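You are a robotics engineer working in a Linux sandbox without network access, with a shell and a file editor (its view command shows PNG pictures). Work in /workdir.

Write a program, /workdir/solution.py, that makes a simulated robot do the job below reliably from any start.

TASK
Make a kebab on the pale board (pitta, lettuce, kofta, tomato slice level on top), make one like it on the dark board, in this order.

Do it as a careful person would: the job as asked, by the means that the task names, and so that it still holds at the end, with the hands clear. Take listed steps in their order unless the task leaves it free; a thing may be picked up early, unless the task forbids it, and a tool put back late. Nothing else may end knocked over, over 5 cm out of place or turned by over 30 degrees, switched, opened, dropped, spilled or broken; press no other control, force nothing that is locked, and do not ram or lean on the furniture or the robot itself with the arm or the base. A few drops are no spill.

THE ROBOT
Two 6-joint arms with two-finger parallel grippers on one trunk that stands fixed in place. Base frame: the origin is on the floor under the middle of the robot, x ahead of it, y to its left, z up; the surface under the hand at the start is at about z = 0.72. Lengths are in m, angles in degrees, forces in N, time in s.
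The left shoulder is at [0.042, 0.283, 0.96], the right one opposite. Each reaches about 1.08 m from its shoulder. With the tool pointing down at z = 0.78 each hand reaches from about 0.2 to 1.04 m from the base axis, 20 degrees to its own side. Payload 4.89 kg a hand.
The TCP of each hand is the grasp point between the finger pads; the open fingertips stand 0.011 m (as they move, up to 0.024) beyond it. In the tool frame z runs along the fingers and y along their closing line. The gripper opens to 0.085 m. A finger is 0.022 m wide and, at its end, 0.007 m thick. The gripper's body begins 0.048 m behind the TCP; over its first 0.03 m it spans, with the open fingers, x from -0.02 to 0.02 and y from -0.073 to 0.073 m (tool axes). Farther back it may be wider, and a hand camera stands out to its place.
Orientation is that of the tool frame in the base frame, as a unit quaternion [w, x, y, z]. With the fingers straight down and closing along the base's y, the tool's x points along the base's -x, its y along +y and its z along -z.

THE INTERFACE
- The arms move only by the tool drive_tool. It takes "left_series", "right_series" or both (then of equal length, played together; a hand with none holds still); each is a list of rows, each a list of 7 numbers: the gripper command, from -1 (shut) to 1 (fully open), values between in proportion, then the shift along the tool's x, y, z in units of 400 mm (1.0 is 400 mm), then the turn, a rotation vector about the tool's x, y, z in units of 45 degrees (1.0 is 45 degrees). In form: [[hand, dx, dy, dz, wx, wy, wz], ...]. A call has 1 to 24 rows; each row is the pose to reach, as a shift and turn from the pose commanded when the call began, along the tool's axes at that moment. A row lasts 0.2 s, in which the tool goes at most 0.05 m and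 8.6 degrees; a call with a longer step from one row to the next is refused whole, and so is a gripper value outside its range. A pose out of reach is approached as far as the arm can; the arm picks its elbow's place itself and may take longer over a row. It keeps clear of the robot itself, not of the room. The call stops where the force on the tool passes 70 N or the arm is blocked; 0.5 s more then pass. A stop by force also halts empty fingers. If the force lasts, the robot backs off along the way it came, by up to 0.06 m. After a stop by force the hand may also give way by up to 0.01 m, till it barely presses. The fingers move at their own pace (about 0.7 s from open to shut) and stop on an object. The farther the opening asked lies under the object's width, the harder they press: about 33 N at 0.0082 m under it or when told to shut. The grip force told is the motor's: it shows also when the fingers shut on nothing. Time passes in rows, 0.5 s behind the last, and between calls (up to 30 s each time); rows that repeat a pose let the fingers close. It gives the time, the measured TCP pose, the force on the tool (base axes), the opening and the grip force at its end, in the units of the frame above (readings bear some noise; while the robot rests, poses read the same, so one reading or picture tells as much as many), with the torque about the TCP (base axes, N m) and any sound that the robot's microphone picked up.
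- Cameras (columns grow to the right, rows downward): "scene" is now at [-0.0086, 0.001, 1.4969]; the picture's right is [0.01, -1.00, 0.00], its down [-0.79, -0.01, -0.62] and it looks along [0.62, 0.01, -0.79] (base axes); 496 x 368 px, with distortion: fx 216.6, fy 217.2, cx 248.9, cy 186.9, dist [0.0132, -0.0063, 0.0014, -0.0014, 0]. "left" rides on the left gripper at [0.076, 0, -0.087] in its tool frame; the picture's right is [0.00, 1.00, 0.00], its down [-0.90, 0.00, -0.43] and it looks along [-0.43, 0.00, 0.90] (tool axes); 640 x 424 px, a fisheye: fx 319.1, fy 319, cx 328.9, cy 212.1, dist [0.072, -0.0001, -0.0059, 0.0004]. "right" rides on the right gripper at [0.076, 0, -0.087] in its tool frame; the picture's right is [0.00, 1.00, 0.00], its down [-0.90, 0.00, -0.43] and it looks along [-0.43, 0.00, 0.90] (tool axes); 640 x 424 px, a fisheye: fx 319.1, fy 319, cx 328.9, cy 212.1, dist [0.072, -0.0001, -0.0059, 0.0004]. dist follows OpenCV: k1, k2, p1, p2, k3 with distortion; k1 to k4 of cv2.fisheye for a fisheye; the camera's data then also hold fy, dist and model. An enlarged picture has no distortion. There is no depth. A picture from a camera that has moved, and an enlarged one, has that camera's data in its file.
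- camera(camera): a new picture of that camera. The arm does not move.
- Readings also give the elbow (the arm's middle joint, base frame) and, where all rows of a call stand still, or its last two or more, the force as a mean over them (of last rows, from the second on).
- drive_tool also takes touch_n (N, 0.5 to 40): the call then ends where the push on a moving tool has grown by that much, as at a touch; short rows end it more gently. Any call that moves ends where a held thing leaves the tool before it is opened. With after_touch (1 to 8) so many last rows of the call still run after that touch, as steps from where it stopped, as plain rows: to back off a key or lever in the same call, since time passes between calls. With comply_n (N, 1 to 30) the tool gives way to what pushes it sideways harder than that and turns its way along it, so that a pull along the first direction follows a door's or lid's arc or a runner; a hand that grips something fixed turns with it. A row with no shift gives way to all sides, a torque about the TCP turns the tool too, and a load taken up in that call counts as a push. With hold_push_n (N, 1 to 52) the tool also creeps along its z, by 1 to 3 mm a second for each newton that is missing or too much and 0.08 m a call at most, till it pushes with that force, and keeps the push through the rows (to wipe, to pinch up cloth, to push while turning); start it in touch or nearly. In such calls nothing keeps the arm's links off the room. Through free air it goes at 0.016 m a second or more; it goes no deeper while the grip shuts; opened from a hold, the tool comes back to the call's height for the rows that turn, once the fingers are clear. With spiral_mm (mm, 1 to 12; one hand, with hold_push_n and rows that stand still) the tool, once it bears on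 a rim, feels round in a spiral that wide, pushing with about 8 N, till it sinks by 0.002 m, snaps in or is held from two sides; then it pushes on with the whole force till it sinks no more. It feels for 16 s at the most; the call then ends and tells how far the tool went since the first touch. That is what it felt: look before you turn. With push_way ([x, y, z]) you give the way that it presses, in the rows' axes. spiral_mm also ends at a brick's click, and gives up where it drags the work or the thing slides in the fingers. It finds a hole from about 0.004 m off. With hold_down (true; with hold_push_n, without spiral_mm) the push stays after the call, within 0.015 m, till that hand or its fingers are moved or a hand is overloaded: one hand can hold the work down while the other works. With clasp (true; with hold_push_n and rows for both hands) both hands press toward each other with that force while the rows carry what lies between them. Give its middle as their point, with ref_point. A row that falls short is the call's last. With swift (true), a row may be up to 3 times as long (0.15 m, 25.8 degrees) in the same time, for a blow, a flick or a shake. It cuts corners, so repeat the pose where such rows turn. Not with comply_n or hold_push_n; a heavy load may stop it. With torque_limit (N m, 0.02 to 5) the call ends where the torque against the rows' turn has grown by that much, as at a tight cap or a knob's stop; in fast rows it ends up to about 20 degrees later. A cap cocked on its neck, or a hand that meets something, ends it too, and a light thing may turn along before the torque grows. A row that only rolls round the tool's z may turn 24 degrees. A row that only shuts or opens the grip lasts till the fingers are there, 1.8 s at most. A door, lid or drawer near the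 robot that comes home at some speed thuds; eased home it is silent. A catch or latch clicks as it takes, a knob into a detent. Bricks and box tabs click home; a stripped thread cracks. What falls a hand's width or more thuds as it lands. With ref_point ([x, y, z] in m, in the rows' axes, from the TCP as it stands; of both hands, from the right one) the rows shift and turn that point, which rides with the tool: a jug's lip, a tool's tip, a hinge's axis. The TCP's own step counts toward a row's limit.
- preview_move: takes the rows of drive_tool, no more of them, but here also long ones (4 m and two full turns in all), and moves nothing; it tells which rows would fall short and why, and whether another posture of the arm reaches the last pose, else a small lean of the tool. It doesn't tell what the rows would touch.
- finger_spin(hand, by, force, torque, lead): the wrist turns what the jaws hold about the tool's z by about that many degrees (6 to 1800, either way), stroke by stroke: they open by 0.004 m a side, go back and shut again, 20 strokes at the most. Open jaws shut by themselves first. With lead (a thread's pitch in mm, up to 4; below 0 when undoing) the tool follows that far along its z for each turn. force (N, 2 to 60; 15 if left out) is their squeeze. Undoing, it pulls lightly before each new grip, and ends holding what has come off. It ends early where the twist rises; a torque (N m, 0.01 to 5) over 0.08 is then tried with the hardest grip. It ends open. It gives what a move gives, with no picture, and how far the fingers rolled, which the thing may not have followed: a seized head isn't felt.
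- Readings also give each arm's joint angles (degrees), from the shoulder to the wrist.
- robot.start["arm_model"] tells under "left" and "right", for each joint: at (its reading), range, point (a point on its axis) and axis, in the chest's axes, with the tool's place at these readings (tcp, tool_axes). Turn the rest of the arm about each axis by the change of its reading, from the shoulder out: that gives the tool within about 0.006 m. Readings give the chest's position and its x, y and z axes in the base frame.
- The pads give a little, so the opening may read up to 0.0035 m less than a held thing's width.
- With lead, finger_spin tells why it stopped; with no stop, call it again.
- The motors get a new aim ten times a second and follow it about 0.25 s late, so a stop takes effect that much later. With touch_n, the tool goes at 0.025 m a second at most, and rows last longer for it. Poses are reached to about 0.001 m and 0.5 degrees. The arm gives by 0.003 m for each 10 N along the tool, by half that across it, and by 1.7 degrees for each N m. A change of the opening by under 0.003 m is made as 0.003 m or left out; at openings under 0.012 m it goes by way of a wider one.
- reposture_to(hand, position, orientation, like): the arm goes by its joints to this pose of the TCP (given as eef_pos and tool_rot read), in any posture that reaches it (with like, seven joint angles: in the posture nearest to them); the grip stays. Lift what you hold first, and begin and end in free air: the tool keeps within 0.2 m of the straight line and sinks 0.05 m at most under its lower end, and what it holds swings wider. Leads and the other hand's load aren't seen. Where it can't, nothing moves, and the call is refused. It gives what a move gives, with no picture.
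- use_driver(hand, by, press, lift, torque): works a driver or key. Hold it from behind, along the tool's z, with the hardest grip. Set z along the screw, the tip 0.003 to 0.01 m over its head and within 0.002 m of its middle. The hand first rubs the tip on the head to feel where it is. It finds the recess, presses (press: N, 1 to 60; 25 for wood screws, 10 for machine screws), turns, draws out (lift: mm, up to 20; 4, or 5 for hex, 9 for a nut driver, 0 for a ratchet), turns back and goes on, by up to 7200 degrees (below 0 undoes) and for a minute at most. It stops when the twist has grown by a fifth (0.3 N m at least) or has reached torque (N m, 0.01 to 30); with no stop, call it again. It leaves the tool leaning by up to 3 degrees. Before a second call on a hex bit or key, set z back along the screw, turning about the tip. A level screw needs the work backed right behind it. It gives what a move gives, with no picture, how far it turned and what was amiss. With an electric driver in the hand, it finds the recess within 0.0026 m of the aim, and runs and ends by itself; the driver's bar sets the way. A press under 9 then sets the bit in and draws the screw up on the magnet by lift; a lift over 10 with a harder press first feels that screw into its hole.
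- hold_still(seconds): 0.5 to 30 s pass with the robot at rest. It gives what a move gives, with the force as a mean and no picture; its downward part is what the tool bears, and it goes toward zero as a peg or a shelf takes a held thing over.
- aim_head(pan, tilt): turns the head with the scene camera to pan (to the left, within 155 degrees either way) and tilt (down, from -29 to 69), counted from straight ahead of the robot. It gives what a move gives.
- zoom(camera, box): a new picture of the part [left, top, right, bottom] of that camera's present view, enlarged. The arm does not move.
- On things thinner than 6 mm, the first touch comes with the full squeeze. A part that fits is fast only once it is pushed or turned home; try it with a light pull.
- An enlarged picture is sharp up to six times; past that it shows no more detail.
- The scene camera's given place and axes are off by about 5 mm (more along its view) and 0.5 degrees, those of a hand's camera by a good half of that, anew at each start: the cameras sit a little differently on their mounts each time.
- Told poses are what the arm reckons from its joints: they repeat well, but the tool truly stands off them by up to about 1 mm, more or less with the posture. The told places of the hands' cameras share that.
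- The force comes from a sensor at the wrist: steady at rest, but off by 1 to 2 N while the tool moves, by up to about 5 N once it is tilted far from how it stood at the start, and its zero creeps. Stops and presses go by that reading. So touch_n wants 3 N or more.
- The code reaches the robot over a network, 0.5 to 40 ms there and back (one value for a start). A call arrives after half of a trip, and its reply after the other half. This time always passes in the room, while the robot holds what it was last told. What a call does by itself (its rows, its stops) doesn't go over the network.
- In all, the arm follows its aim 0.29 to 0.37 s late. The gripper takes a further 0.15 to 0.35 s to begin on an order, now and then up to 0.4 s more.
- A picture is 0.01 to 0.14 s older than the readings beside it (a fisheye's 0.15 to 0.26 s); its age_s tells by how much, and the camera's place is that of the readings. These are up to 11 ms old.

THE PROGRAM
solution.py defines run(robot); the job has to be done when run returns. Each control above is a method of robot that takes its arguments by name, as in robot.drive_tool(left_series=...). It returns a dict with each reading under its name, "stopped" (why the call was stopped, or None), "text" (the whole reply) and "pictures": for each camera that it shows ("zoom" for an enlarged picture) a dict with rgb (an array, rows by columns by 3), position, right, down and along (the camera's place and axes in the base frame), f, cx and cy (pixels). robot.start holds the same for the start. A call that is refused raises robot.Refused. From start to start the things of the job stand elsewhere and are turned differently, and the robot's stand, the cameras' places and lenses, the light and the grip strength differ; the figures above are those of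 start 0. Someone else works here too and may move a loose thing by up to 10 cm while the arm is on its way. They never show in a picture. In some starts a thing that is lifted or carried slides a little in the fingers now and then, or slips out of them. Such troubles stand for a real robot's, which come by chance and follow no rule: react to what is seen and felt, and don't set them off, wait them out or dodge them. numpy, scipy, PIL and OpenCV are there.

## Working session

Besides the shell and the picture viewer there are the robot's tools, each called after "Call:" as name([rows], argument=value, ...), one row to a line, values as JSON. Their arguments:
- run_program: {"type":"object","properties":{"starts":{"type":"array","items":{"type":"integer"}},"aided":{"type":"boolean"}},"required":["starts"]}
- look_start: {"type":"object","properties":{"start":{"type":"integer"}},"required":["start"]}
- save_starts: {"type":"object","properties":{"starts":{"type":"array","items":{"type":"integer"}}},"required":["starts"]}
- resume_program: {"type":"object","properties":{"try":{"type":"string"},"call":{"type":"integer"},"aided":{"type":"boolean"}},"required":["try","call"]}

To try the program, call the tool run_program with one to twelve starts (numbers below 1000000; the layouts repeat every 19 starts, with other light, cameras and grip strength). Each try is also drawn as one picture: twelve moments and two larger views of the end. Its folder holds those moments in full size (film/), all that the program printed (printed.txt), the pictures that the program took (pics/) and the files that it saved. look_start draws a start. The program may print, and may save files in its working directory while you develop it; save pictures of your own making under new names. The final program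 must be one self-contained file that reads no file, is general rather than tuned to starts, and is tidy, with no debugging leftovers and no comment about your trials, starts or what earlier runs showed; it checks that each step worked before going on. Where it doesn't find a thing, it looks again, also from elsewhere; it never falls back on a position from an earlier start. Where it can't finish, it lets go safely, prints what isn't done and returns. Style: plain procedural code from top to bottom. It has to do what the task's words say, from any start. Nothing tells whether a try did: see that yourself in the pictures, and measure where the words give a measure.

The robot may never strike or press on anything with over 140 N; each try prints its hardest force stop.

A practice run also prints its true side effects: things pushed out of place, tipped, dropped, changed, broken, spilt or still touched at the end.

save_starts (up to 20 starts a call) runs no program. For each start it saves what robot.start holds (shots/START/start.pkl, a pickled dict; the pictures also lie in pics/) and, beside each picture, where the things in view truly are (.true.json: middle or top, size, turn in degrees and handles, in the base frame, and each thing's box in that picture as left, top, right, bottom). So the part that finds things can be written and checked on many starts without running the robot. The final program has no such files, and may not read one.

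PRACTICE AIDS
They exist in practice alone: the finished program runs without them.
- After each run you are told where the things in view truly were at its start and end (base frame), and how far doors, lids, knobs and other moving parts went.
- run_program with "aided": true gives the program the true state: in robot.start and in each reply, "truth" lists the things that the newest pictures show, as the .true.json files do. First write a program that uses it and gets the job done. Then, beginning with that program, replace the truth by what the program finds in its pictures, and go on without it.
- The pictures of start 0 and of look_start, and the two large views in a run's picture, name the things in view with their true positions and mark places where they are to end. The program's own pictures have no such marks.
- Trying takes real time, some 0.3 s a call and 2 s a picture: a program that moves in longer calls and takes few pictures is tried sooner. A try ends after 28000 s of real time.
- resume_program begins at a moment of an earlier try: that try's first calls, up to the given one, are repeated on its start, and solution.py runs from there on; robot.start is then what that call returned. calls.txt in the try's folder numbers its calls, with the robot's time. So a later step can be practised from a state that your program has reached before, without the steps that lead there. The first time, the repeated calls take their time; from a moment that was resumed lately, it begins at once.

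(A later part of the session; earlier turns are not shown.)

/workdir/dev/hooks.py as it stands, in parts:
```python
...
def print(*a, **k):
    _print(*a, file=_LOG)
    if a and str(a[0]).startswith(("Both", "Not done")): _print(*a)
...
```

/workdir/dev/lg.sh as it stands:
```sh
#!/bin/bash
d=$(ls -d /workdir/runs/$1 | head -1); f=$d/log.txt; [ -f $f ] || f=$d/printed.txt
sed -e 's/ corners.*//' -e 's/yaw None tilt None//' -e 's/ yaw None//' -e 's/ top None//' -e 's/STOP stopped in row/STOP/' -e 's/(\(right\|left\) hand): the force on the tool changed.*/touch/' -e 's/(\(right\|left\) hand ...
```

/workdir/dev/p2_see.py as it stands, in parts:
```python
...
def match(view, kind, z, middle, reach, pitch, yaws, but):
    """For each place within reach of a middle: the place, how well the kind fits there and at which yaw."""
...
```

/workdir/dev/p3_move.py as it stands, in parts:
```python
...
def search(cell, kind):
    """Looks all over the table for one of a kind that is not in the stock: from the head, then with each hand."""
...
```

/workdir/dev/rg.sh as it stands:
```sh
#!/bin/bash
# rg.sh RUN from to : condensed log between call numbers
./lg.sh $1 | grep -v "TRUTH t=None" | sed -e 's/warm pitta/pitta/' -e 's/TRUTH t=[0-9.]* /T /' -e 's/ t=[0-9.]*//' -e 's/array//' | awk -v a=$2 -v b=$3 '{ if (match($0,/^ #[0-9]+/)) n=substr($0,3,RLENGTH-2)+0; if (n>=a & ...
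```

Call:
run_program(starts=[59,60,61,69,70,71,72,73,74,75,79,80], aided=true)

```text
start 59: the program ran to its end; ended at 355 s after 220 calls; force stops 0; side effects: none; picture: runs/067_start59/film.png
truly, at the start (base frame, m): warm pitta middle [0.536, 0.471, 0.751]; warm pitta middle [0.807, 0.341, 0.751]; cos lettuce leaf middle [0.621, -0.28, 0.732], turned -89.0 degrees; cos lettuce leaf middle [0.72, -0.278, 0.732], turned -89.0 degrees; lamb kofta middle [0.468, -0.286, 0.734]; lamb kofta middle [0.539, -0.287, 0.733]; tomato slice middle [0.878, 0.063, 0.729]; tomato slice middle [0.841, -0.003, 0.729]; pale board middle [0.487, 0.238, 0.729], turned 93.0 degrees; dark board middle [0.678, -0.035, 0.729], turned -88.0 degrees; white fillings tray middle [0.598, -0.282, 0.726], turned -89.0 degrees; slatted trivet middle [0.808, 0.341, 0.734], turned -123.0 degrees; slatted trivet middle [0.536, 0.47, 0.734], turned -70.0 degrees
truly, at the end (base frame, m): warm pitta middle [0.487, 0.236, 0.741]; warm pitta middle [0.676, -0.033, 0.741]; cos lettuce leaf middle [0.486, 0.235, 0.75], turned -88.0 degrees; cos lettuce leaf middle [0.678, -0.031, 0.749], turned -91.0 degrees; lamb kofta middle [0.677, -0.034, 0.756]; lamb kofta middle [0.49, 0.231, 0.756]; tomato slice middle [0.679, -0.036, 0.769]; tomato slice middle [0.491, 0.232, 0.769]; pale board middle [0.487, 0.238, 0.729], turned 93.0 degrees; dark board middle [0.678, -0.035, 0.729], turned -88.0 degrees; slatted trivet middle [0.536, 0.47, 0.734], turned -70.0 degrees; white fillings tray middle [0.598, -0.282, 0.726], turned -89.0 degrees
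Both kebabs are made.

start 60: the program ran to its end; ended at 384 s after 261 calls; force stops 0; side effects: none; picture: runs/067_start60/film.png
truly, at the start (base frame, m): warm pitta middle [0.55, 0.214, 0.745]; warm pitta middle [0.746, 0.192, 0.751]; cos lettuce leaf middle [0.63, -0.489, 0.732], turned -78.0 degrees; cos lettuce leaf middle [0.727, -0.468, 0.732], turned -78.0 degrees; lamb kofta middle [0.481, -0.524, 0.734]; lamb kofta middle [0.551, -0.511, 0.733]; tomato slice middle [0.771, -0.183, 0.729]; tomato slice middle [0.746, -0.255, 0.729]; pale board middle [0.498, 0.034, 0.729], turned -98.0 degrees; dark board middle [0.536, -0.249, 0.729], turned 5.0 degrees; white fillings tray middle [0.608, -0.495, 0.726], turned -78.0 degrees; slatted trivet middle [0.585, 0.25, 0.734], turned -90.0 degrees; slatted trivet middle [0.746, 0.193, 0.734], turned -120.0 degrees; white tomato dish middle [0.759, -0.219, 0.724], turned -109.0 degrees
truly, at the end (base frame, m): warm pitta middle [0.547, -0.245, 0.741]; warm pitta middle [0.494, 0.032, 0.741]; cos lettuce leaf middle [0.542, -0.248, 0.75], turned 12.0 degrees; cos lettuce leaf middle [0.486, 0.025, 0.749], turned -103.0 degrees; lamb kofta middle [0.544, -0.246, 0.756]; lamb kofta middle [0.483, 0.022, 0.756]; tomato slice middle [0.483, 0.027, 0.769]; tomato slice middle [0.545, -0.246, 0.77]; pale board middle [0.498, 0.035, 0.729], turned -98.0 degrees; dark board middle [0.536, -0.249, 0.729], turned 5.0 degrees; white fillings tray middle [0.608, -0.495, 0.726], turned -78.0 degrees; slatted trivet middle [0.586, 0.25, 0.734], turned -90.0 degrees
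Both kebabs are made.

start 61: the program ran to its end; ended at 368 s after 318 calls; force stops 0; side effects: none; picture: runs/067_start61/film.png
truly, at the start (base frame, m): warm pitta middle [0.583, 0.417, 0.751]; warm pitta middle [0.894, 0.389, 0.751]; cos lettuce leaf middle [0.871, -0.24, 0.732], turned -106.0 degrees; cos lettuce leaf middle [0.965, -0.268, 0.732], turned -106.0 degrees; lamb kofta middle [0.722, -0.201, 0.734]; lamb kofta middle [0.79, -0.223, 0.733]; tomato slice middle [0.863, 0.1, 0.729]; tomato slice middle [0.863, 0.024, 0.729]; pale board middle [0.616, 0.194, 0.729], turned 171.0 degrees; dark board middle [0.478, -0.022, 0.729], turned 8.0 degrees; slatted trivet middle [0.582, 0.416, 0.734], turned -121.0 degrees; white fillings tray middle [0.848, -0.236, 0.726], turned -106.0 degrees; slatted trivet middle [0.894, 0.389, 0.734], turned -123.0 degrees; white tomato dish middle [0.863, 0.062, 0.724], turned -90.0 degrees
truly, at the end (base frame, m): warm pitta middle [0.614, 0.192, 0.741]; warm pitta middle [0.481, -0.03, 0.741]; cos lettuce leaf middle [0.621, 0.191, 0.749], turned 167.0 degrees; cos lettuce leaf middle [0.478, -0.033, 0.75], turned -162.0 degrees; lamb kofta middle [0.477, -0.03, 0.756]; lamb kofta middle [0.616, 0.192, 0.755]; tomato slice middle [0.475, -0.032, 0.77]; tomato slice middle [0.616, 0.191, 0.769]; pale board middle [0.616, 0.194, 0.729], turned 171.0 degrees; dark board middle [0.478, -0.022, 0.729], turned 8.0 degrees; slatted trivet middle [0.582, 0.416, 0.734], turned -121.0 degrees
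Both kebabs are made.

start 69: the program ran to its end; ended at 450 s after 296 calls; force stops 0; side effects: none; picture: runs/067_start69/film.png
truly, at the start (base frame, m): warm pitta middle [0.572, 0.267, 0.751]; warm pitta middle [0.826, 0.259, 0.751]; cos lettuce leaf middle [0.708, -0.441, 0.732], turned -110.0 degrees; cos lettuce leaf middle [0.801, -0.475, 0.732], turned -110.0 degrees; lamb kofta middle [0.563, -0.39, 0.734]; lamb kofta middle [0.629, -0.418, 0.733]; tomato slice middle [0.846, -0.039, 0.729]; tomato slice middle [0.831, -0.113, 0.729]; pale board middle [0.572, 0.072, 0.729], turned -174.0 degrees; dark board middle [0.558, -0.138, 0.729], turned -83.0 degrees; slatted trivet middle [0.571, 0.266, 0.734], turned -110.0 degrees; white fillings tray middle [0.686, -0.434, 0.726], turned -110.0 degrees; slatted trivet middle [0.826, 0.26, 0.734], turned -58.0 degrees; white tomato dish middle [0.839, -0.076, 0.724], turned -102.0 degrees
truly, at the end (base frame, m): warm pitta middle [0.608, 0.1, 0.747]; warm pitta middle [0.826, 0.259, 0.751]; cos lettuce leaf middle [0.708, -0.441, 0.732], turned -110.0 degrees; cos lettuce leaf middle [0.801, -0.475, 0.732], turned -110.0 degrees; lamb kofta middle [0.563, -0.39, 0.734]; lamb kofta middle [0.629, -0.418, 0.733]; tomato slice middle [0.846, -0.039, 0.729]; tomato slice middle [0.831, -0.113, 0.729]; pale board middle [0.571, 0.072, 0.729], turned -174.0 degrees; dark board middle [0.558, -0.138, 0.729], turned -83.0 degrees; white fillings tray middle [0.686, -0.434, 0.726], turned -110.0 degrees; slatted trivet middle [0.571, 0.266, 0.734], turned -110.0 degrees
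Not done: the kebab on the pale board lacks its pitta and all that comes after it.

start 70: the program ran to its end; ended at 326 s after 210 calls; force stops 0; side effects: none; picture: runs/067_start70/film.png
truly, at the start (base frame, m): warm pitta middle [0.46, 0.426, 0.751]; warm pitta middle [0.752, 0.332, 0.751]; cos lettuce leaf middle [0.565, -0.298, 0.732], turned -89.0 degrees; cos lettuce leaf middle [0.663, -0.296, 0.732], turned -89.0 degrees; lamb kofta middle [0.411, -0.303, 0.734]; lamb kofta middle [0.482, -0.304, 0.733]; tomato slice middle [0.739, 0.0, 0.729]; tomato slice middle [0.766, -0.071, 0.729]; pale board middle [0.535, 0.196, 0.729], turned -134.0 degrees; dark board middle [0.568, -0.061, 0.729], turned -92.0 degrees; white fillings tray middle [0.541, -0.3, 0.726], turned -89.0 degrees; slatted trivet middle [0.459, 0.425, 0.734], turned -60.0 degrees; slatted trivet middle [0.752, 0.332, 0.734], turned -121.0 degrees; white tomato dish middle [0.753, -0.035, 0.724], turned -70.0 degrees
truly, at the end (base frame, m): warm pitta middle [0.567, -0.064, 0.741]; warm pitta middle [0.534, 0.197, 0.741]; cos lettuce leaf middle [0.532, 0.197, 0.749], turned -129.0 degrees; cos lettuce leaf middle [0.568, -0.064, 0.749], turned -96.0 degrees; lamb kofta middle [0.567, -0.066, 0.756]; lamb kofta middle [0.531, 0.193, 0.756]; tomato slice middle [0.533, 0.194, 0.769]; tomato slice middle [0.566, -0.066, 0.769]; pale board middle [0.535, 0.196, 0.729], turned -134.0 degrees; dark board middle [0.568, -0.061, 0.729], turned -92.0 degrees; slatted trivet middle [0.459, 0.425, 0.734], turned -60.0 degrees; white fillings tray middle [0.541, -0.3, 0.726], turned -89.0 degrees
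Both kebabs are made.

start 71: the program ran to its end; ended at 345 s after 218 calls; force stops 0; side effects: none; picture: runs/067_start71/film.png
truly, at the start (base frame, m): warm pitta middle [0.64, 0.43, 0.751]; warm pitta middle [0.827, 0.376, 0.751]; cos lettuce leaf middle [0.717, -0.347, 0.732], turned -105.0 degrees; cos lettuce leaf middle [0.812, -0.373, 0.732], turned -105.0 degrees; lamb kofta middle [0.568, -0.311, 0.734]; lamb kofta middle [0.636, -0.332, 0.733]; tomato slice middle [0.792, 0.169, 0.729]; tomato slice middle [0.811, 0.096, 0.729]; pale board middle [0.584, 0.162, 0.729], turned 75.0 degrees; dark board middle [0.525, -0.071, 0.729], turned 11.0 degrees; slatted trivet middle [0.64, 0.429, 0.734], turned -92.0 degrees; white fillings tray middle [0.694, -0.343, 0.726], turned -105.0 degrees; slatted trivet middle [0.827, 0.377, 0.734], turned -93.0 degrees; white tomato dish middle [0.801, 0.133, 0.724], turned -76.0 degrees
truly, at the end (base frame, m): warm pitta middle [0.581, 0.16, 0.741]; warm pitta middle [0.526, -0.07, 0.741]; cos lettuce leaf middle [0.52, -0.068, 0.749], turned -171.0 degrees; cos lettuce leaf middle [0.583, 0.161, 0.749], turned -109.0 degrees; lamb kofta middle [0.516, -0.068, 0.756]; lamb kofta middle [0.583, 0.162, 0.756]; tomato slice middle [0.514, -0.069, 0.769]; tomato slice middle [0.584, 0.161, 0.769]; pale board middle [0.584, 0.162, 0.729], turned 75.0 degrees; dark board middle [0.525, -0.071, 0.729], turned 11.0 degrees; slatted trivet middle [0.64, 0.429, 0.734], turned -92.0 degrees; white fillings tray middle [0.694, -0.343, 0.726], turned -105.0 degrees
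Both kebabs are made.

start 72: the program ran to its end; ended at 336 s after 215 calls; force stops 0; side effects: none; picture: runs/067_start72/film.png
truly, at the start (base frame, m): warm pitta middle [0.62, 0.332, 0.751]; warm pitta middle [0.793, 0.301, 0.751]; cos lettuce leaf middle [0.666, -0.4, 0.732], turned -87.0 degrees; cos lettuce leaf middle [0.764, -0.395, 0.732], turned -87.0 degrees; lamb kofta middle [0.513, -0.412, 0.734]; lamb kofta middle [0.584, -0.411, 0.733]; tomato slice middle [0.831, -0.101, 0.729]; tomato slice middle [0.864, -0.169, 0.729]; pale board middle [0.56, 0.09, 0.729], turned 16.0 degrees; dark board middle [0.625, -0.13, 0.729], turned -92.0 degrees; white fillings tray middle [0.643, -0.403, 0.726], turned -87.0 degrees; slatted trivet middle [0.62, 0.331, 0.734], turned -80.0 degrees; slatted trivet middle [0.794, 0.302, 0.734], turned -105.0 degrees
truly, at the end (base frame, m): warm pitta middle [0.559, 0.086, 0.741]; warm pitta middle [0.626, -0.127, 0.741]; cos lettuce leaf middle [0.564, 0.089, 0.75], turned 21.0 degrees; cos lettuce leaf middle [0.626, -0.131, 0.75], turned -91.0 degrees; lamb kofta middle [0.624, -0.133, 0.756]; lamb kofta middle [0.561, 0.088, 0.756]; tomato slice middle [0.563, 0.088, 0.769]; tomato slice middle [0.624, -0.133, 0.77]; pale board middle [0.56, 0.09, 0.729], turned 16.0 degrees; dark board middle [0.625, -0.13, 0.729], turned -92.0 degrees; white fillings tray middle [0.643, -0.403, 0.726], turned -87.0 degrees; slatted trivet middle [0.62, 0.331, 0.734], turned -80.0 degrees
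Both kebabs are made.

start 73: the program ran to its end; ended at 368 s after 220 calls; force stops 0; side effects: none; picture: runs/067_start73/film.png
truly, at the start (base frame, m): warm pitta middle [0.59, 0.415, 0.751]; warm pitta middle [0.798, 0.289, 0.751]; cos lettuce leaf middle [0.652, -0.303, 0.732], turned -86.0 degrees; cos lettuce leaf middle [0.75, -0.296, 0.732], turned -86.0 degrees; lamb kofta middle [0.499, -0.317, 0.734]; lamb kofta middle [0.571, -0.315, 0.733]; tomato slice middle [0.813, 0.083, 0.729]; tomato slice middle [0.794, 0.01, 0.729]; pale board middle [0.587, 0.173, 0.729], turned 92.0 degrees; dark board middle [0.55, -0.064, 0.729], turned -86.0 degrees; white fillings tray middle [0.629, -0.306, 0.726], turned -86.0 degrees; slatted trivet middle [0.59, 0.414, 0.734], turned -67.0 degrees; slatted trivet middle [0.798, 0.29, 0.734], turned -70.0 degrees
truly, at the end (base frame, m): warm pitta middle [0.582, 0.176, 0.741]; warm pitta middle [0.547, -0.07, 0.741]; cos lettuce leaf middle [0.54, -0.075, 0.75], turned -94.0 degrees; cos lettuce leaf middle [0.581, 0.171, 0.75], turned -90.0 degrees; lamb kofta middle [0.538, -0.079, 0.756]; lamb kofta middle [0.579, 0.167, 0.756]; tomato slice middle [0.537, -0.076, 0.769]; tomato slice middle [0.577, 0.171, 0.769]; pale board middle [0.587, 0.173, 0.729], turned 92.0 degrees; dark board middle [0.55, -0.064, 0.729], turned -86.0 degrees; slatted trivet middle [0.59, 0.414, 0.734], turned -67.0 degrees; white fillings tray middle [0.629, -0.306, 0.726], turned -86.0 degrees
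Both kebabs are made.

start 74: the program ran to its end; ended at 334 s after 219 calls; force stops 0; side effects: none; picture: runs/067_start74/film.png
truly, at the start (base frame, m): warm pitta middle [0.568, 0.327, 0.751]; warm pitta middle [0.81, 0.268, 0.751]; cos lettuce leaf middle [0.717, -0.449, 0.732], turned -97.0 degrees; cos lettuce leaf middle [0.815, -0.461, 0.732], turned -97.0 degrees; lamb kofta middle [0.564, -0.433, 0.734]; lamb kofta middle [0.635, -0.444, 0.733]; tomato slice middle [0.831, -0.029, 0.729]; tomato slice middle [0.875, -0.092, 0.729]; pale board middle [0.599, 0.062, 0.729], turned 8.0 degrees; dark board middle [0.559, -0.156, 0.729], turned 84.0 degrees; white fillings tray middle [0.694, -0.447, 0.726], turned -97.0 degrees; slatted trivet middle [0.568, 0.326, 0.734], turned -103.0 degrees; slatted trivet middle [0.81, 0.268, 0.734], turned -124.0 degrees
truly, at the end (base frame, m): warm pitta middle [0.597, 0.064, 0.741]; warm pitta middle [0.556, -0.153, 0.741]; cos lettuce leaf middle [0.594, 0.064, 0.75], turned -176.0 degrees; cos lettuce leaf middle [0.556, -0.155, 0.75], turned -96.0 degrees; lamb kofta middle [0.554, -0.154, 0.756]; lamb kofta middle [0.588, 0.063, 0.756]; tomato slice middle [0.59, 0.062, 0.769]; tomato slice middle [0.555, -0.155, 0.769]; pale board middle [0.599, 0.062, 0.729], turned 8.0 degrees; dark board middle [0.559, -0.156, 0.729], turned 84.0 degrees; slatted trivet middle [0.568, 0.326, 0.734], turned -103.0 degrees; white fillings tray middle [0.694, -0.447, 0.726], turned -97.0 degrees
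Both kebabs are made.

start 75: the program ran to its end; ended at 310 s after 216 calls; force stops 0; side effects: none; picture: runs/067_start75/film.png
truly, at the start (base frame, m): warm pitta middle [0.475, 0.263, 0.751]; warm pitta middle [0.791, 0.201, 0.751]; cos lettuce leaf middle [0.576, -0.473, 0.732], turned -87.0 degrees; cos lettuce leaf middle [0.674, -0.468, 0.732], turned -87.0 degrees; lamb kofta middle [0.422, -0.483, 0.734]; lamb kofta middle [0.494, -0.482, 0.733]; tomato slice middle [0.749, 0.018, 0.729]; tomato slice middle [0.751, -0.058, 0.729]; pale board middle [0.534, 0.03, 0.729], turned -37.0 degrees; dark board middle [0.496, -0.221, 0.729], turned 29.0 degrees; white fillings tray middle [0.553, -0.475, 0.726], turned -87.0 degrees; slatted trivet middle [0.475, 0.263, 0.734], turned -97.0 degrees; white tomato dish middle [0.75, -0.02, 0.724], turned -89.0 degrees; slatted trivet middle [0.791, 0.201, 0.734], turned -93.0 degrees
truly, at the end (base frame, m): warm pitta middle [0.536, 0.022, 0.741]; warm pitta middle [0.502, -0.22, 0.741]; cos lettuce leaf middle [0.501, -0.221, 0.75], turned 34.0 degrees; cos lettuce leaf middle [0.536, 0.021, 0.749], turned -38.0 degrees; lamb kofta middle [0.501, -0.219, 0.756]; lamb kofta middle [0.538, 0.02, 0.756]; tomato slice middle [0.498, -0.222, 0.769]; tomato slice middle [0.533, 0.022, 0.769]; pale board middle [0.534, 0.03, 0.729], turned -37.0 degrees; dark board middle [0.496, -0.221, 0.729], turned 29.0 degrees; white fillings tray middle [0.553, -0.475, 0.726], turned -87.0 degrees; slatted trivet middle [0.475, 0.263, 0.734], turned -97.0 degrees
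Both kebabs are made.

start 79: the program ran to its end; ended at 327 s after 214 calls; force stops 0; side effects: none; picture: runs/067_start79/film.png
truly, at the start (base frame, m): warm pitta middle [0.55, 0.214, 0.745]; warm pitta middle [0.746, 0.192, 0.751]; cos lettuce leaf middle [0.63, -0.489, 0.732], turned -78.0 degrees; cos lettuce leaf middle [0.727, -0.468, 0.732], turned -78.0 degrees; lamb kofta middle [0.481, -0.524, 0.734]; lamb kofta middle [0.551, -0.511, 0.733]; tomato slice middle [0.771, -0.183, 0.729]; tomato slice middle [0.746, -0.255, 0.729]; pale board middle [0.498, 0.034, 0.729], turned -98.0 degrees; dark board middle [0.536, -0.249, 0.729], turned 5.0 degrees; white fillings tray middle [0.608, -0.495, 0.726], turned -78.0 degrees; slatted trivet middle [0.585, 0.25, 0.734], turned -90.0 degrees; slatted trivet middle [0.746, 0.193, 0.734], turned -120.0 degrees
truly, at the end (base frame, m): warm pitta middle [0.53, -0.256, 0.741]; warm pitta middle [0.505, 0.028, 0.741]; cos lettuce leaf middle [0.525, -0.255, 0.75], turned 14.0 degrees; cos lettuce leaf middle [0.49, 0.021, 0.749], turned -104.0 degrees; lamb kofta middle [0.526, -0.253, 0.756]; lamb kofta middle [0.489, 0.017, 0.755]; tomato slice middle [0.526, -0.253, 0.77]; tomato slice middle [0.493, 0.018, 0.769]; pale board middle [0.498, 0.034, 0.729], turned -98.0 degrees; dark board middle [0.536, -0.249, 0.729], turned 5.0 degrees; white fillings tray middle [0.608, -0.495, 0.726], turned -78.0 degrees; slatted trivet middle [0.585, 0.25, 0.734], turned -90.0 degrees
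Both kebabs are made.

start 80: the program ran to its end; ended at 371 s after 428 calls; force stops 0; side effects: none; picture: runs/067_start80/film.png
truly, at the start (base frame, m): warm pitta middle [0.583, 0.417, 0.751]; warm pitta middle [0.894, 0.389, 0.751]; cos lettuce leaf middle [0.871, -0.24, 0.732], turned -106.0 degrees; cos lettuce leaf middle [0.965, -0.268, 0.732], turned -106.0 degrees; lamb kofta middle [0.722, -0.201, 0.734]; lamb kofta middle [0.79, -0.223, 0.733]; tomato slice middle [0.863, 0.1, 0.729]; tomato slice middle [0.863, 0.024, 0.729]; pale board middle [0.616, 0.194, 0.729], turned 171.0 degrees; dark board middle [0.478, -0.022, 0.729], turned 8.0 degrees; slatted trivet middle [0.582, 0.416, 0.734], turned -121.0 degrees; slatted trivet middle [0.894, 0.389, 0.734], turned -123.0 degrees; white fillings tray middle [0.848, -0.236, 0.726], turned -106.0 degrees; white tomato dish middle [0.863, 0.062, 0.724], turned -90.0 degrees
truly, at the end (base frame, m): warm pitta middle [0.615, 0.192, 0.741]; warm pitta middle [0.471, -0.033, 0.741]; cos lettuce leaf middle [0.622, 0.199, 0.749], turned 178.0 degrees; cos lettuce leaf middle [0.471, -0.032, 0.75], turned -163.0 degrees; lamb kofta middle [0.471, -0.031, 0.756]; lamb kofta middle [0.617, 0.197, 0.755]; tomato slice middle [0.47, -0.031, 0.77]; tomato slice middle [0.616, 0.198, 0.769]; pale board middle [0.616, 0.194, 0.729], turned 171.0 degrees; dark board middle [0.478, -0.022, 0.729], turned 8.0 degrees; slatted trivet middle [0.582, 0.416, 0.734], turned -121.0 degrees
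Both kebabs are made.
```

```bash
cd /workdir/dev; python sm.py '067_*'; ./rg.sh 067_start69 5 75 90
```

```text
067_start59 33.4N | 5.7N | 7.2N | 4.2N | 3.3N | miss#165 3.2N | 5.5N | 4.3N |  |  | t=354.5
067_start60 4.1N | miss#58 7.8N | 5.4N | 5.4N | 32.1N unsure#155 gone#160 search 31.5N | 5.7N | 5.6N | 4.4N |  |  | t=384.3
067_start61 27.7N | 4.3N | 5.9N | 3.6N | 26.7N | miss#245 26.9N LOST#254 carryfail#254 miss#263 2.5N | 5.3N | 4.2N |  |  | t=367.9
067_start69 25.4N CLING#52 unsure#86 heap#89 3.7N(gather) LOST#96 liftfail#96 heap#99 9.9N(gather) unsure#132 heap#137 9.1N(gather) unsure#174 heap#179 3.4N(gather) unsure#212 gone#217 search gone#228 search gone#239 search gone#250 search gone#261 search gone#272 search gone#283 search gone#294 | Not done: the kebab on the pale board lacks its pitta and al t=449.6
067_start70 3.4N | LOST#60 3.9N | 5.4N | 5.7N | 3.1N | miss#157 3.8N | 7.0N | 4.9N |  |  | t=325.6
067_start71 3.6N | miss#60 miss#68 3.9N | 5.2N | 4.6N | 3.0N | 5.6N | 5.3N | 3.9N |  |  | t=345.0
067_start72 6.8N | 5.9N | 4.6N | 3.6N | 7.0N | miss#162 4.4N | 4.7N | 3.9N |  |  | t=336.2
067_start73 4.7N | miss#64 4.3N | 4.2N | 4.2N | 5.4N | 4.4N | 4.8N | 3.8N |  |  | t=367.6
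067_start74 3.9N | 4.1N slid | 4.1N | 3.5N | 3.3N | miss#166 4.1N | 4.0N | 3.3N |  |  | t=334.4
067_start75 6.0N | miss#62 miss#70 7.9N | 4.5N | 3.7N | 21.8N | 5.6N | 5.5N | 3.8N |  |  | t=309.7
067_start79 8.3N | miss#62 6.9N slid | 4.4N | 3.8N | 7.6N | 4.1N | 5.1N | 4.0N |  |  | t=326.8
067_start80 23.8N | 4.3N | 4.9N | 3.4N | miss#189 22.8N | miss#361 3.5N LOST#370 carryfail#370 3.7N | 5.1N | 4.0N |  |  | t=371.3
 #5 l x9 p [0.5937, 0.2477, 0.8989] w 0.0852 gf 0.1 
 spot: pitta [0.57 0.265] yaw 71 z 0.7480 fit 0.74 | err [-2. -2.] tz 0.751
 #7 l x4 p [0.6359, 0.3633, 0.8308] w 0.0852 gf 0.0 
 measure_rim: ((0.086), (0.751))
 find_overhang: {rim: ([0.598 , 0.3463]), z: (0.751), azimuth: (251.0), slant: 0, radius: (0.086), depth: 0.018, turn: (90.0), lean: (-60.0), opening: 0.003}
 #10 l x9 p [0.6034, 0.362, 0.8059] w 0.0464 gf 0.0 
 #11 l x15 p [0.5952, 0.3382, 0.7661] w 0.0464 gf 0.1 
 #12 l x1 p [0.5971, 0.3438, 0.7683] w 0.0283 gf 0.0 
 #13 l x1 p [0.5983, 0.3478, 0.7642] w 0.0144 gf 0.0 
 #14 l x1 p [0.5983, 0.3478, 0.7643] w 0.0036 gf 1.5 
 #15 l x1 p [0.5984, 0.3489, 0.7641] w 0.0139 gf 0.1 
 #16 l x1 p [0.5982, 0.3478, 0.7642] w 0.0024 gf 2.1 
 #17 l x1 p [0.5982, 0.3478, 0.7642] w 0.0139 gf 0.1 
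 #18 l x1 p [0.5991, 0.3477, 0.7648] w 0.0008 gf 25.4 
 #19 l x13 p [0.5632, 0.2436, 0.9797] w 0.0008 gf 26.2 
 T pitta [0.565, 0.244, 0.861] top 0.973
 #21 l x9 p [0.5619, 0.066, 0.979] w 0.0008 gf 25.4 
 T pitta [0.565, 0.075, 0.861] top 0.973
 follow_stack: True pale board [0.568 0.073] yaw 6 z 0.7200 fit 0.63 | err [-4. 1.] tz 0.729 yaw -174.0
 #24 l x3 p [0.4933, 0.0653, 0.9786] w 0.0008 gf 25.6 
 T pitta [0.5, 0.065, 0.859] top 0.972
 #25 l x16 p [0.6579, 0.0828, 0.7682] w 0.0008 gf 25.2 
 T pitta [0.593, 0.08, 0.744] top 0.767
 #27 r x21 p [0.5443, 0.071, 0.8436] w 0.0204 gf 0.1 
 #28 r x2 p [0.5849, 0.0751, 0.7987] w 0.0204 gf 0.0 
 #29 r x20 p [0.5845, 0.0752, 0.765] w 0.0204 gf 0.0 STOP 14 touch
 #30 r x1 p [0.5844, 0.0753, 0.7648] w 0.0204 gf 0.2 {hold_push_n: 4, hold_down: True} 
 hold_down: 0.05773287076618691
 #31 l x1 p [0.6498, 0.0818, 0.7757] w 0.0221 gf 0.1 
 T pitta [0.59, 0.076, 0.744] top 0.77
 #32 l x6 p [0.6828, 0.0858, 0.8154] w 0.0221 gf 0.0 
 T pitta [0.6, 0.077, 0.754] top 0.798
 #33 l x1 p [0.6827, 0.0857, 0.8154] w 0.0004 gf 24.6 
 #34 l x1 p [0.6831, 0.0856, 0.8151] w 0.0221 gf 0.0 
 #35 l x3 p [0.6985, 0.0873, 0.8342] w 0.0221 gf 0.0 
 T pitta [0.604, 0.077, 0.759] top 0.813
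 #36 l x1 p [0.6983, 0.0873, 0.834] w 0.0 gf 21.9 
 #37 l x1 p [0.699, 0.0872, 0.8339] w 0.0221 gf 0.0 
 #38 l x3 p [0.7144, 0.0892, 0.8533] w 0.0221 gf 0.1 
 T pitta [0.608, 0.077, 0.763] top 0.829
 #39 l x1 p [0.714, 0.0891, 0.8531] w 0.0 gf 25.5 
 #40 l x1 p [0.7143, 0.0891, 0.8537] w 0.0221 gf 0.1 
 #41 l x3 p [0.7301, 0.0908, 0.8724] w 0.0221 gf 0.2 
 T pitta [0.612, 0.077, 0.767] top 0.849
 #42 l x1 p [0.7308, 0.0905, 0.8721] w 0.0 gf 26.0 
 #43 l x1 p [0.7302, 0.0904, 0.8728] w 0.0221 gf 0.0 
 #44 l x3 p [0.7388, 0.0928, 0.8842] w 0.0221 gf 0.1 
 #45 l x1 p [0.7386, 0.0928, 0.8847] w 0.0 gf 21.4 
 T pitta [0.611, 0.078, 0.772] top 0.87
 #46 l x1 p [0.739, 0.0927, 0.8843] w 0.0221 gf 0.1 
 #47 r x22 p [0.4597, -0.53, 1.0002] w 0.0852 gf 0.1 
 T pitta [0.691, 0.082, 0.78] top 0.862
 #48 r x2 p [0.4496, -0.5602, 1.0115] w 0.0852 gf 0.1 
 #49 l x6 p [0.7238, 0.0918, 0.8904] w 0.0221 gf 0.1 
 T pitta [0.71, 0.083, 0.784] top 0.872
 leave_pitta: None
 spot: None
 #51 l x1 p [0.7237, 0.0916, 0.8902] w 0.0 gf 25.6 
 T pitta [0.711, 0.086, 0.788] top 0.871
 #52 l x12 p [0.6353, 0.082, 0.9792] w 0.0 gf 26.3 
 T pitta [0.646, 0.079, 0.856] top 0.96
 bread_on_fingers: True
 #55 l x2 p [0.5684, 0.0732, 0.9797] w 0.0 gf 26.0 
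 T pitta [0.574, 0.068, 0.855] top 0.961
 follow_stack: True pale board [0.567 0.073] yaw 6 z 0.7200 fit 0.63 | err [-4. 1.] tz 0.729 yaw -174.0
 #58 l x3 p [0.4923, 0.066, 0.9795] w 0.0 gf 26.2 
 T pitta [0.505, 0.063, 0.855] top 0.961
 #59 l x16 p [0.6548, 0.0821, 0.7633] w 0.0 gf 25.7 
 T pitta [0.58, 0.075, 0.743] top 0.759
 #61 r x21 p [0.5449, 0.0693, 0.8402] w 0.0199 gf 0.1 
 #62 r x2 p [0.5834, 0.0743, 0.7989] w 0.0199 gf 0.0 
 #63 r x20 p [0.5836, 0.0747, 0.7649] w 0.0204 gf 0.5 STOP 14 touch
 #64 r x1 p [0.5835, 0.0747, 0.7647] w 0.0204 gf 0.1 {hold_push_n: 4, hold_down: True} 
 hold_down: 0.057
 #65 l x1 p [0.6458, 0.0812, 0.77] w 0.0221 gf 0.0 
 #66 l x6 p [0.6793, 0.0844, 0.809] w 0.0221 gf 0.0 
 #67 l x1 p [0.6793, 0.0844, 0.8091] w 0.0 gf 25.0 
 #68 l x1 p [0.6792, 0.0844, 0.8092] w 0.0221 gf 0.0 
 #69 l x3 p [0.6947, 0.0862, 0.8291] w 0.0221 gf 0.0 
 #70 l x1 p [0.6947, 0.0862, 0.8292] w 0.0 gf 25.2 
 #71 l x1 p [0.6947, 0.0863, 0.8283] w 0.0221 gf 0.2 
 #72 l x3 p [0.7109, 0.0879, 0.8479] w 0.0221 gf 0.1 
 #73 l x1 p [0.7108, 0.088, 0.8479] w 0.0 gf 25.6 
 #74 l x1 p [0.7108, 0.088, 0.848] w 0.0221 gf 0.2 
 #75 l x3 p [0.7269, 0.0897, 0.8674] w 0.0221 gf 0.1 
```

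```bash
cd /workdir/dev; cat > cl.py <<'EOF'
import re,glob,sys
rows=[]
for d in sorted(glob.glob('/workdir/runs/'+sys.argv[1])):
    try: L=open(d+'/log.txt').read().split('\n')
    except: continue
    cur=None; seq=[]
    for l in L:
        m=re.match(r'\s+#(\d+) t=([\d.]+) ([lr]) rows.* w ([\d.]+) gf ([\d.]+)',l)
        if m:
            n,w,gf=int(m[1]),float(m[4]),float(m[5])
            if w<0.007 and cur is None: seq.append(f'{w*1000:.1f}/{gf}')
            if cur and 'held thing left' in l and not cur['laid']: cur['lost']=1
            if cur and not cur['laid'] and m[3]=='l' and w<0.007: cur['gend']=gf
        if l.startswith(' find_overhang'): 
            if cur: rows.append(cur)
            cur=None; seq=[]
        if l.startswith(' scoop_pitta: True'): cur={'d':d[14:],'n':n,'w':w,'gf':gf,'seq':seq,'laid':0,'lost':0,'top':0,'lean':None,'gend':0}
        if cur:
            if l.startswith(' plan_drape: (') and not cur['laid']: cur['lean']=re.findall(r'[-\d.]+(?=[,)])',l)[0]
            if l.startswith(' hold_down'): cur['laid']+=1
            m=re.search(r'TRUTH.*warm pitta.* top ([\d.]+)',l)
            if m and cur['laid']==1: cur['top']=max(cur['top'],float(m[1]))
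            if l.startswith((' leave_pitta',' lift_pitta: False')): rows.append(cur); cur=None; seq=[]
for r in sorted(rows,key=lambda r:r['gf']):
    if len(sys.argv)>2 and not(r['lost'] or r['top']>0.775): continue
    print(r['d'],r['n'],' '.join(r['seq'][-3:]),'end',r['gend'],'lean',r['lean'],'LOST' if r['lost'] else '',f"CLING {r['top']}" if r['top']>0.775 else '')
import numpy as np
for lo,hi in ((0,3),(3,5),(5,10),(10,40)):
    R=[r for r in rows if lo<=r['gf']<hi]; print(lo,hi,len(R),'lost',sum(r['lost'] for r in R),'cling',sum(r['top']>0.775 for r in R),'hard',sum(r['top']>0.83 for r in R))
EOF
python cl.py '0[4-6]*_start*' x
```

```text
065_start26 199 3.2/1.8 2.7/2.2 end 0.1 lean 0 LOST 
053_start27 14 2.9/2.4 end 2.5 lean -40.0  CLING 0.825
063_start43 57 3.6/1.0 2.9/2.5 end 0.1 lean None LOST 
067_start70 16 3.2/1.1 2.3/3.4 end 3.5 lean -40.0  CLING 0.782
063_start50 64 3.2/0.9 3.2/1.2 2.1/4.3 end 4.4 lean -40.0  CLING 0.785
064_start40 193 3.6/1.2 3.6/2.0 2.0/4.9 end 4.9 lean -40.0  CLING 0.783
053_start36 110 1.9/10.5 end 9.5 lean -26.0  CLING 0.808
053_start40 111 1.3/17.8 end 17.4 lean -40.0  CLING 0.783
066_start66 119 1.2/18.3 end 0.2 lean None LOST 
053_start26 14 0.8/23.6 end 24.4 lean -40.0  CLING 0.812
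067_start69 18 3.6/1.5 2.4/2.1 0.8/25.4 end 25.2 lean -40.0  CLING 0.872
053_start43 14 0.8/26.7 end 26.1 lean -40.0  CLING 0.783
066_start61 18 3.5/0.7 2.4/1.8 0.9/27.2 end 27.9 lean -40.0  CLING 0.901
066_start60 112  end 0.0 lean None LOST 
0 3 10 lost 2 cling 1 hard 0
3 5 36 lost 0 cling 3 hard 0
5 10 23 lost 0 cling 0 hard 0
10 40 47 lost 2 cling 6 hard 2
```

```bash
cd /workdir/dev; python cl.py '06[4-7]*_start*' | awk '{$1=substr($1,2,2) substr($1,10); print}' | sed 's/ end / e/; s/ lean / l/' | paste - - | cut -c1-150; grep -n "drive_tool" ../runs/067_start69/calls.txt | sed -n 8,14p | cut -c1-200
```

```text
6526 199 3.2/1.8 2.7/2.2 e0.1 l0 LOST	6540 201 4.8/1.7 3.6/2.0 3.6/2.2 e19.9 l0
6426 244 3.5/0.9 2.7/2.4 e1.9 l-40.0	6552 16 2.8/1.4 2.1/3.0 e3.2 l-40.0
6667 16 3.6/0.8 2.4/3.0 e2.6 l-40.0	6771 129 2.8/3.0 e2.7 l-40.0
6770 115 2.9/0.8 2.0/3.1 e3.4 l-26.0	6665 16 3.5/1.1 2.7/3.2 e2.5 l-40.0
6449 21 3.6/0.9 3.6/0.6 2.0/3.3 e3.2 l-40.0	6759 123 3.2/1.5 2.3/3.3 e3.5 l-40.0
6774 124 4.0/1.7 4.0/1.3 2.5/3.3 e3.3 l-26.0	6549 21 3.6/0.9 3.6/0.7 2.0/3.4 e3.1 l-40.0
6770 16 3.2/1.1 2.3/3.4 e3.5 l-40.0 CLING 0.782	6552 233 3.2/1.1 2.4/3.5 e3.2 l-40.0
6658 21 3.2/1.0 3.2/1.0 1.9/3.6 e3.8 l-40.0	6664 20 3.5/1.2 3.5/0.7 1.9/3.6 e3.4 l-40.0
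6771 16 2.8/1.9 2.0/3.6 e3.7 l-40.0	6452 16 3.2/1.2 2.1/3.7 e3.3 l-40.0
6664 131 3.5/1.0 3.5/1.2 2.4/3.7 e3.1 l-40.0	6668 118 3.2/1.2 2.9/3.7 e3.1 l-40.0
6549 217 3.6/0.9 3.6/1.0 2.3/3.8 e3.6 l-40.0	6659 22 3.5/1.4 2.3/3.8 e3.3 l-40.0
6660 16 3.6/1.5 2.6/3.8 e3.7 l-40.0	6658 127 3.6/1.1 3.6/1.6 2.4/3.9 e4.4 l-40.0
6774 20 3.6/0.7 3.6/1.1 2.2/3.9 e3.6 l-40.0	6760 16 3.6/1.6 2.6/4.1 e4.0 l-40.0
6540 20 3.2/1.6 3.2/1.4 1.5/4.6 e4.5 l-40.0	6440 20 3.2/1.5 3.2/1.6 2.0/4.7 e4.6 l-40.0
6773 20 3.2/1.4 3.2/0.8 2.1/4.7 e4.4 l-40.0	6440 193 3.6/1.2 3.6/2.0 2.0/4.9 e4.9 l-40.0 CLING 0.783
6773 131 3.2/1.0 3.2/1.9 2.3/5.4 e4.9 l-26.0	6775 20 2.9/1.4 2.6/1.5 1.6/6.0 e6.1 l-40.0
6662 20 2.6/1.6 2.6/1.5 1.7/6.1 e5.7 l-40.0	6662 123 2.6/1.7 2.6/1.5 2.0/6.2 e6.0 l-40.0
6772 20 2.4/1.9 2.4/1.5 1.6/6.8 e6.0 l-40.0	6772 120 2.9/2.2 2.9/2.7 1.9/7.0 e5.9 l-26.0
6779 127 2.1/1.6 2.1/1.8 1.2/7.6 e7.2 l-40.0	6779 20 2.8/2.7 2.8/2.7 1.6/8.3 e8.1 l-40.0
6665 124 2.3/2.1 2.3/2.2 1.6/8.5 e7.4 l-40.0	6663 20 2.4/2.8 2.4/2.4 1.5/9.2 e9.2 l-40.0
6663 129 2.4/2.9 2.4/2.5 1.5/9.2 e9.0 l-40.0	6666 130 1.2/17.1 e17.2 l-40.0
6666 18 4.4/0.9 3.2/1.0 0.7/17.5 e17.2 l-40.0	6666 119 1.2/18.3 e0.2 lNone LOST
6775 129 0.6/21.8 e21.5 l-40.0	6657 18 4.0/0.7 2.8/2.1 0.3/22.4 e22.0 l-40.0
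6657 125 3.7/1.3 3.1/2.2 0.9/22.5 e22.5 l-40.0	6780 319 0.4/22.8 e23.1 l-40.0
6780 18 3.7/0.6 3.0/1.6 1.1/23.8 e23.3 l-40.0	6526 18 4.0/1.3 2.7/2.1 0.8/24.2 e24.5 l-40.0
6426 18 3.5/0.0 2.5/1.8 0.8/24.5 e24.6 l-40.0	6769 18 3.6/1.5 2.4/2.1 0.8/25.4 e25.2 l-40.0 CLING 0.872
6761 203 3.3/0.3 1.5/1.4 0.4/26.7 e26.7 l-40.0	6661 18 3.5/0.7 2.4/1.8 0.9/27.2 e27.9 l-40.0 CLING 0.901
6660 112 e0.0 lNone LOST	6761 18 3.5/1.0 2.9/2.5 0.9/27.7 e27.6 l-40.0
6667 117 3.6/1.2 2.0/2.3 0.4/27.9 e28.1 l-40.0	6760 174 0.3/31.5 e31.4 l-40.0
6668 19 3.2/0.5 2.4/2.4 0.8/32.0 e32.6 l-40.0	6760 127 2.6/0.0 3.6/0.0 0.0/32.1 e32.3 l40.0
6759 18 2.9/1.1 2.0/2.7 0.3/33.4 e34.0 l-40.0	6452 207 0.7/34.2 e33.9 l-40.0
6659 128 2.9/1.0 2.0/2.8 0.3/34.5 e33.7 l-40.0	 3 3 lost 1 cling 0 hard 0
 5 27 lost 0 cling 2 hard 0	 10 11 lost 0 cling 0 hard 0
0 40 22 lost 2 cling 2 hard 2	
13:13 22.7 s drive_tool
14:14 28.3 s drive_tool
15:15 29.5 s drive_tool
16:16 35.2 s drive_tool
17:17 36.4 s drive_tool
18:18 38.0 s drive_tool
19:19 41.3 s drive_tool
```

```bash
cd /workdir/dev; cat > cl2.py <<'EOF'
import re,glob,sys
for d in sorted(glob.glob('/workdir/runs/'+sys.argv[1])):
    L=open(d+'/log.txt').read().split('\n'); on=False; tp=0; out=[]
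    for l in L:
        m=re.match(r'\s+#(\d+) t=([\d.]+) ([lr]) rows (\d+).* w ([\d.]+) gf ([\d.]+)',l)
        if l.startswith(' find_overhang: {'): on=True; seq=[]
        if m:
            t,w,gf=float(m[2]),float(m[5]),float(m[6])
            if on and w<0.016: seq.append(f'{w*1000:.1f}/{gf}({t-tp:.1f})' if w<0.008 else f'[{w*1000:.1f}]')
            tp=t
        if l.startswith(' scoop_pitta') and on: out.append(' '.join(seq)); on=False
    for o in out: print(d[14:],o)
EOF
python cl2.py '06[67]_*'
```

```text
066_start57 [14.3] 4.0/0.7(5.7) [13.9] 2.8/2.1(5.7) [13.9] 0.3/22.4(1.5)
066_start57 [14.3] 3.7/1.3(5.7) [13.9] 3.1/2.2(5.7) [13.9] 0.9/22.5(1.5)
066_start58 [14.4] 4.3/0.7(5.6) [13.9] 3.2/1.0(5.7) [13.9] 3.2/1.0(5.6) [13.9] 1.9/3.6(5.6)
066_start58 [14.4] 4.3/1.0(5.6) [13.9] 3.6/1.1(5.6) [13.9] 3.6/1.6(1.0) [13.9] 2.4/3.9(5.6)
066_start59 [14.5] 3.5/1.4(5.7) [13.9] 2.3/3.8(5.8)
066_start59 [14.5] 2.9/1.0(5.8) [13.9] 2.0/2.8(1.1) [13.9] 0.3/34.5(1.5)
066_start60 [14.5] 3.6/1.5(5.7) [13.9] 2.6/3.8(1.4)
066_start60 [14.5] [8.9]
066_start61 [14.3] 3.5/0.7(5.6) [14.1] 2.4/1.8(5.6) [14.1] 0.9/27.2(1.2)
066_start62 [14.5] 3.6/1.0(5.7) [13.9] 2.6/1.6(5.6) [13.9] 2.6/1.5(1.0) [13.9] 1.7/6.1(1.5)
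066_start62 [14.5] 4.0/0.6(5.7) [13.9] 2.6/1.7(5.6) [13.9] 2.6/1.5(5.7) [13.9] 2.0/6.2(1.3)
066_start63 [14.4] 3.3/1.3(5.7) [14.1] 2.4/2.8(5.7) [14.1] 2.4/2.4(5.7) [14.1] 1.5/9.2(1.0)
066_start63 [14.4] 3.6/1.2(5.7) [14.1] 2.4/2.9(5.7) [14.1] 2.4/2.5(5.6) [14.1] 1.5/9.2(1.3)
066_start64 [14.4] 4.5/0.3(5.6) [14.1] 3.5/1.2(5.7) [14.1] 3.5/0.7(5.7) [14.1] 1.9/3.6(5.6)
066_start64 [14.4] 4.5/0.6(5.7) [14.1] 3.5/1.0(5.7) [14.1] 3.5/1.2(1.3) [14.1] 2.4/3.7(5.6)
066_start65 [14.4] 3.5/1.1(5.7) [14.0] 2.7/3.2(1.3)
066_start65 [14.4] 3.5/1.0(5.7) [14.0] 2.3/2.1(5.7) [14.0] 2.3/2.2(5.7) [14.0] 1.6/8.5(1.2)
066_start66 [14.5] 4.4/0.9(1.1) [14.0] 3.2/1.0(5.6) [14.0] 0.7/17.5(1.5)
066_start66 [14.0] 1.2/18.3(1.3)
066_start66 [14.0] 1.2/17.1(1.5)
066_start67 [14.4] 3.6/0.8(1.1) [14.0] 2.4/3.0(5.7)
066_start67 [14.4] 3.6/1.2(5.7) [14.0] 2.0/2.3(5.7) [14.0] 0.4/27.9(1.2)
066_start68 [14.4] 3.2/0.5(5.6) [14.1] 2.4/2.4(5.7) [14.1] 0.8/32.0(1.0)
066_start68 [14.4] 3.2/1.2(5.7) [14.1] 2.9/3.7(1.0)
067_start59 [14.5] 2.9/1.1(5.8) [13.9] 2.0/2.7(5.7) [13.9] 0.3/33.4(1.3)
067_start59 [14.5] 3.2/1.5(5.7) [13.9] 2.3/3.3(5.7)
067_start60 [14.5] 3.6/1.6(5.6) [13.9] 2.6/4.1(1.3)
067_start60 [14.5] 5.0/0.1(1.1) [13.5] 5.3/0.1(1.3) [14.5] 2.6/0.0(1.3) [13.5] 3.6/0.0(1.2) [13.5] 0.0/32.1(1.3)
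067_start60 [13.9] 0.3/31.5(1.5)
067_start61 [14.3] 3.5/1.0(5.6) [14.1] 2.9/2.5(1.2) [14.1] 0.9/27.7(1.2)
067_start61 [14.3] 3.3/0.3(5.6) [14.1] 1.5/1.4(5.6) [14.1] 0.4/26.7(1.7)
067_start69 [14.4] 3.6/1.5(5.6) [13.9] 2.4/2.1(5.7) [13.9] 0.8/25.4(1.6)
067_start70 [14.4] 3.2/1.1(5.7) [14.0] 2.3/3.4(5.7)
067_start70 [14.4] 2.9/0.8(5.6) [14.0] 2.0/3.1(5.7)
067_start71 [14.4] 2.8/1.9(5.7) [14.0] 2.0/3.6(5.7)
067_start71 [14.0] 2.8/3.0(1.3)
067_start72 [14.4] 3.6/1.1(5.7) [13.9] 2.4/1.9(5.7) [13.9] 2.4/1.5(5.7) [13.9] 1.6/6.8(1.3)
067_start72 [14.4] 4.0/1.0(5.7) [13.9] 2.9/2.2(5.6) [13.9] 2.9/2.7(5.6) [13.9] 1.9/7.0(1.2)
067_start73 [14.5] 4.0/0.7(5.6) [14.1] 3.2/1.4(5.6) [14.1] 3.2/0.8(5.6) [14.1] 2.1/4.7(1.4)
067_start73 [14.5] 4.0/0.5(5.6) [14.1] 3.2/1.0(5.7) [14.1] 3.2/1.9(5.6) [14.1] 2.3/5.4(1.2)
067_start74 [14.4] 4.3/0.1(5.7) [14.0] 3.6/0.7(5.6) [14.0] 3.6/1.1(1.3) [14.0] 2.2/3.9(1.2)
067_start74 [14.0] 4.0/1.5(1.2) [14.0] 4.0/1.7(5.7) [14.0] 4.0/1.3(5.6) [14.0] 2.5/3.3(5.7)
067_start75 [14.4] 3.5/0.7(5.6) [14.1] 2.9/1.4(1.0) [14.1] 2.6/1.5(5.6) [14.1] 1.6/6.0(1.0)
067_start75 [14.1] 0.6/21.8(1.0)
067_start79 [14.5] 3.7/1.3(5.6) [14.0] 2.8/2.7(5.6) [14.0] 2.8/2.7(5.6) [14.0] 1.6/8.3(1.2)
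067_start79 [14.5] 3.7/1.0(1.0) [14.0] 2.1/1.6(5.6) [14.0] 2.1/1.8(5.6) [14.0] 1.2/7.6(1.2)
067_start80 [14.4] 3.7/0.6(5.7) [14.1] 3.0/1.6(5.7) [14.1] 1.1/23.8(1.3)
067_start80 
067_start80 [14.8] 0.4/22.8(1.5)
```

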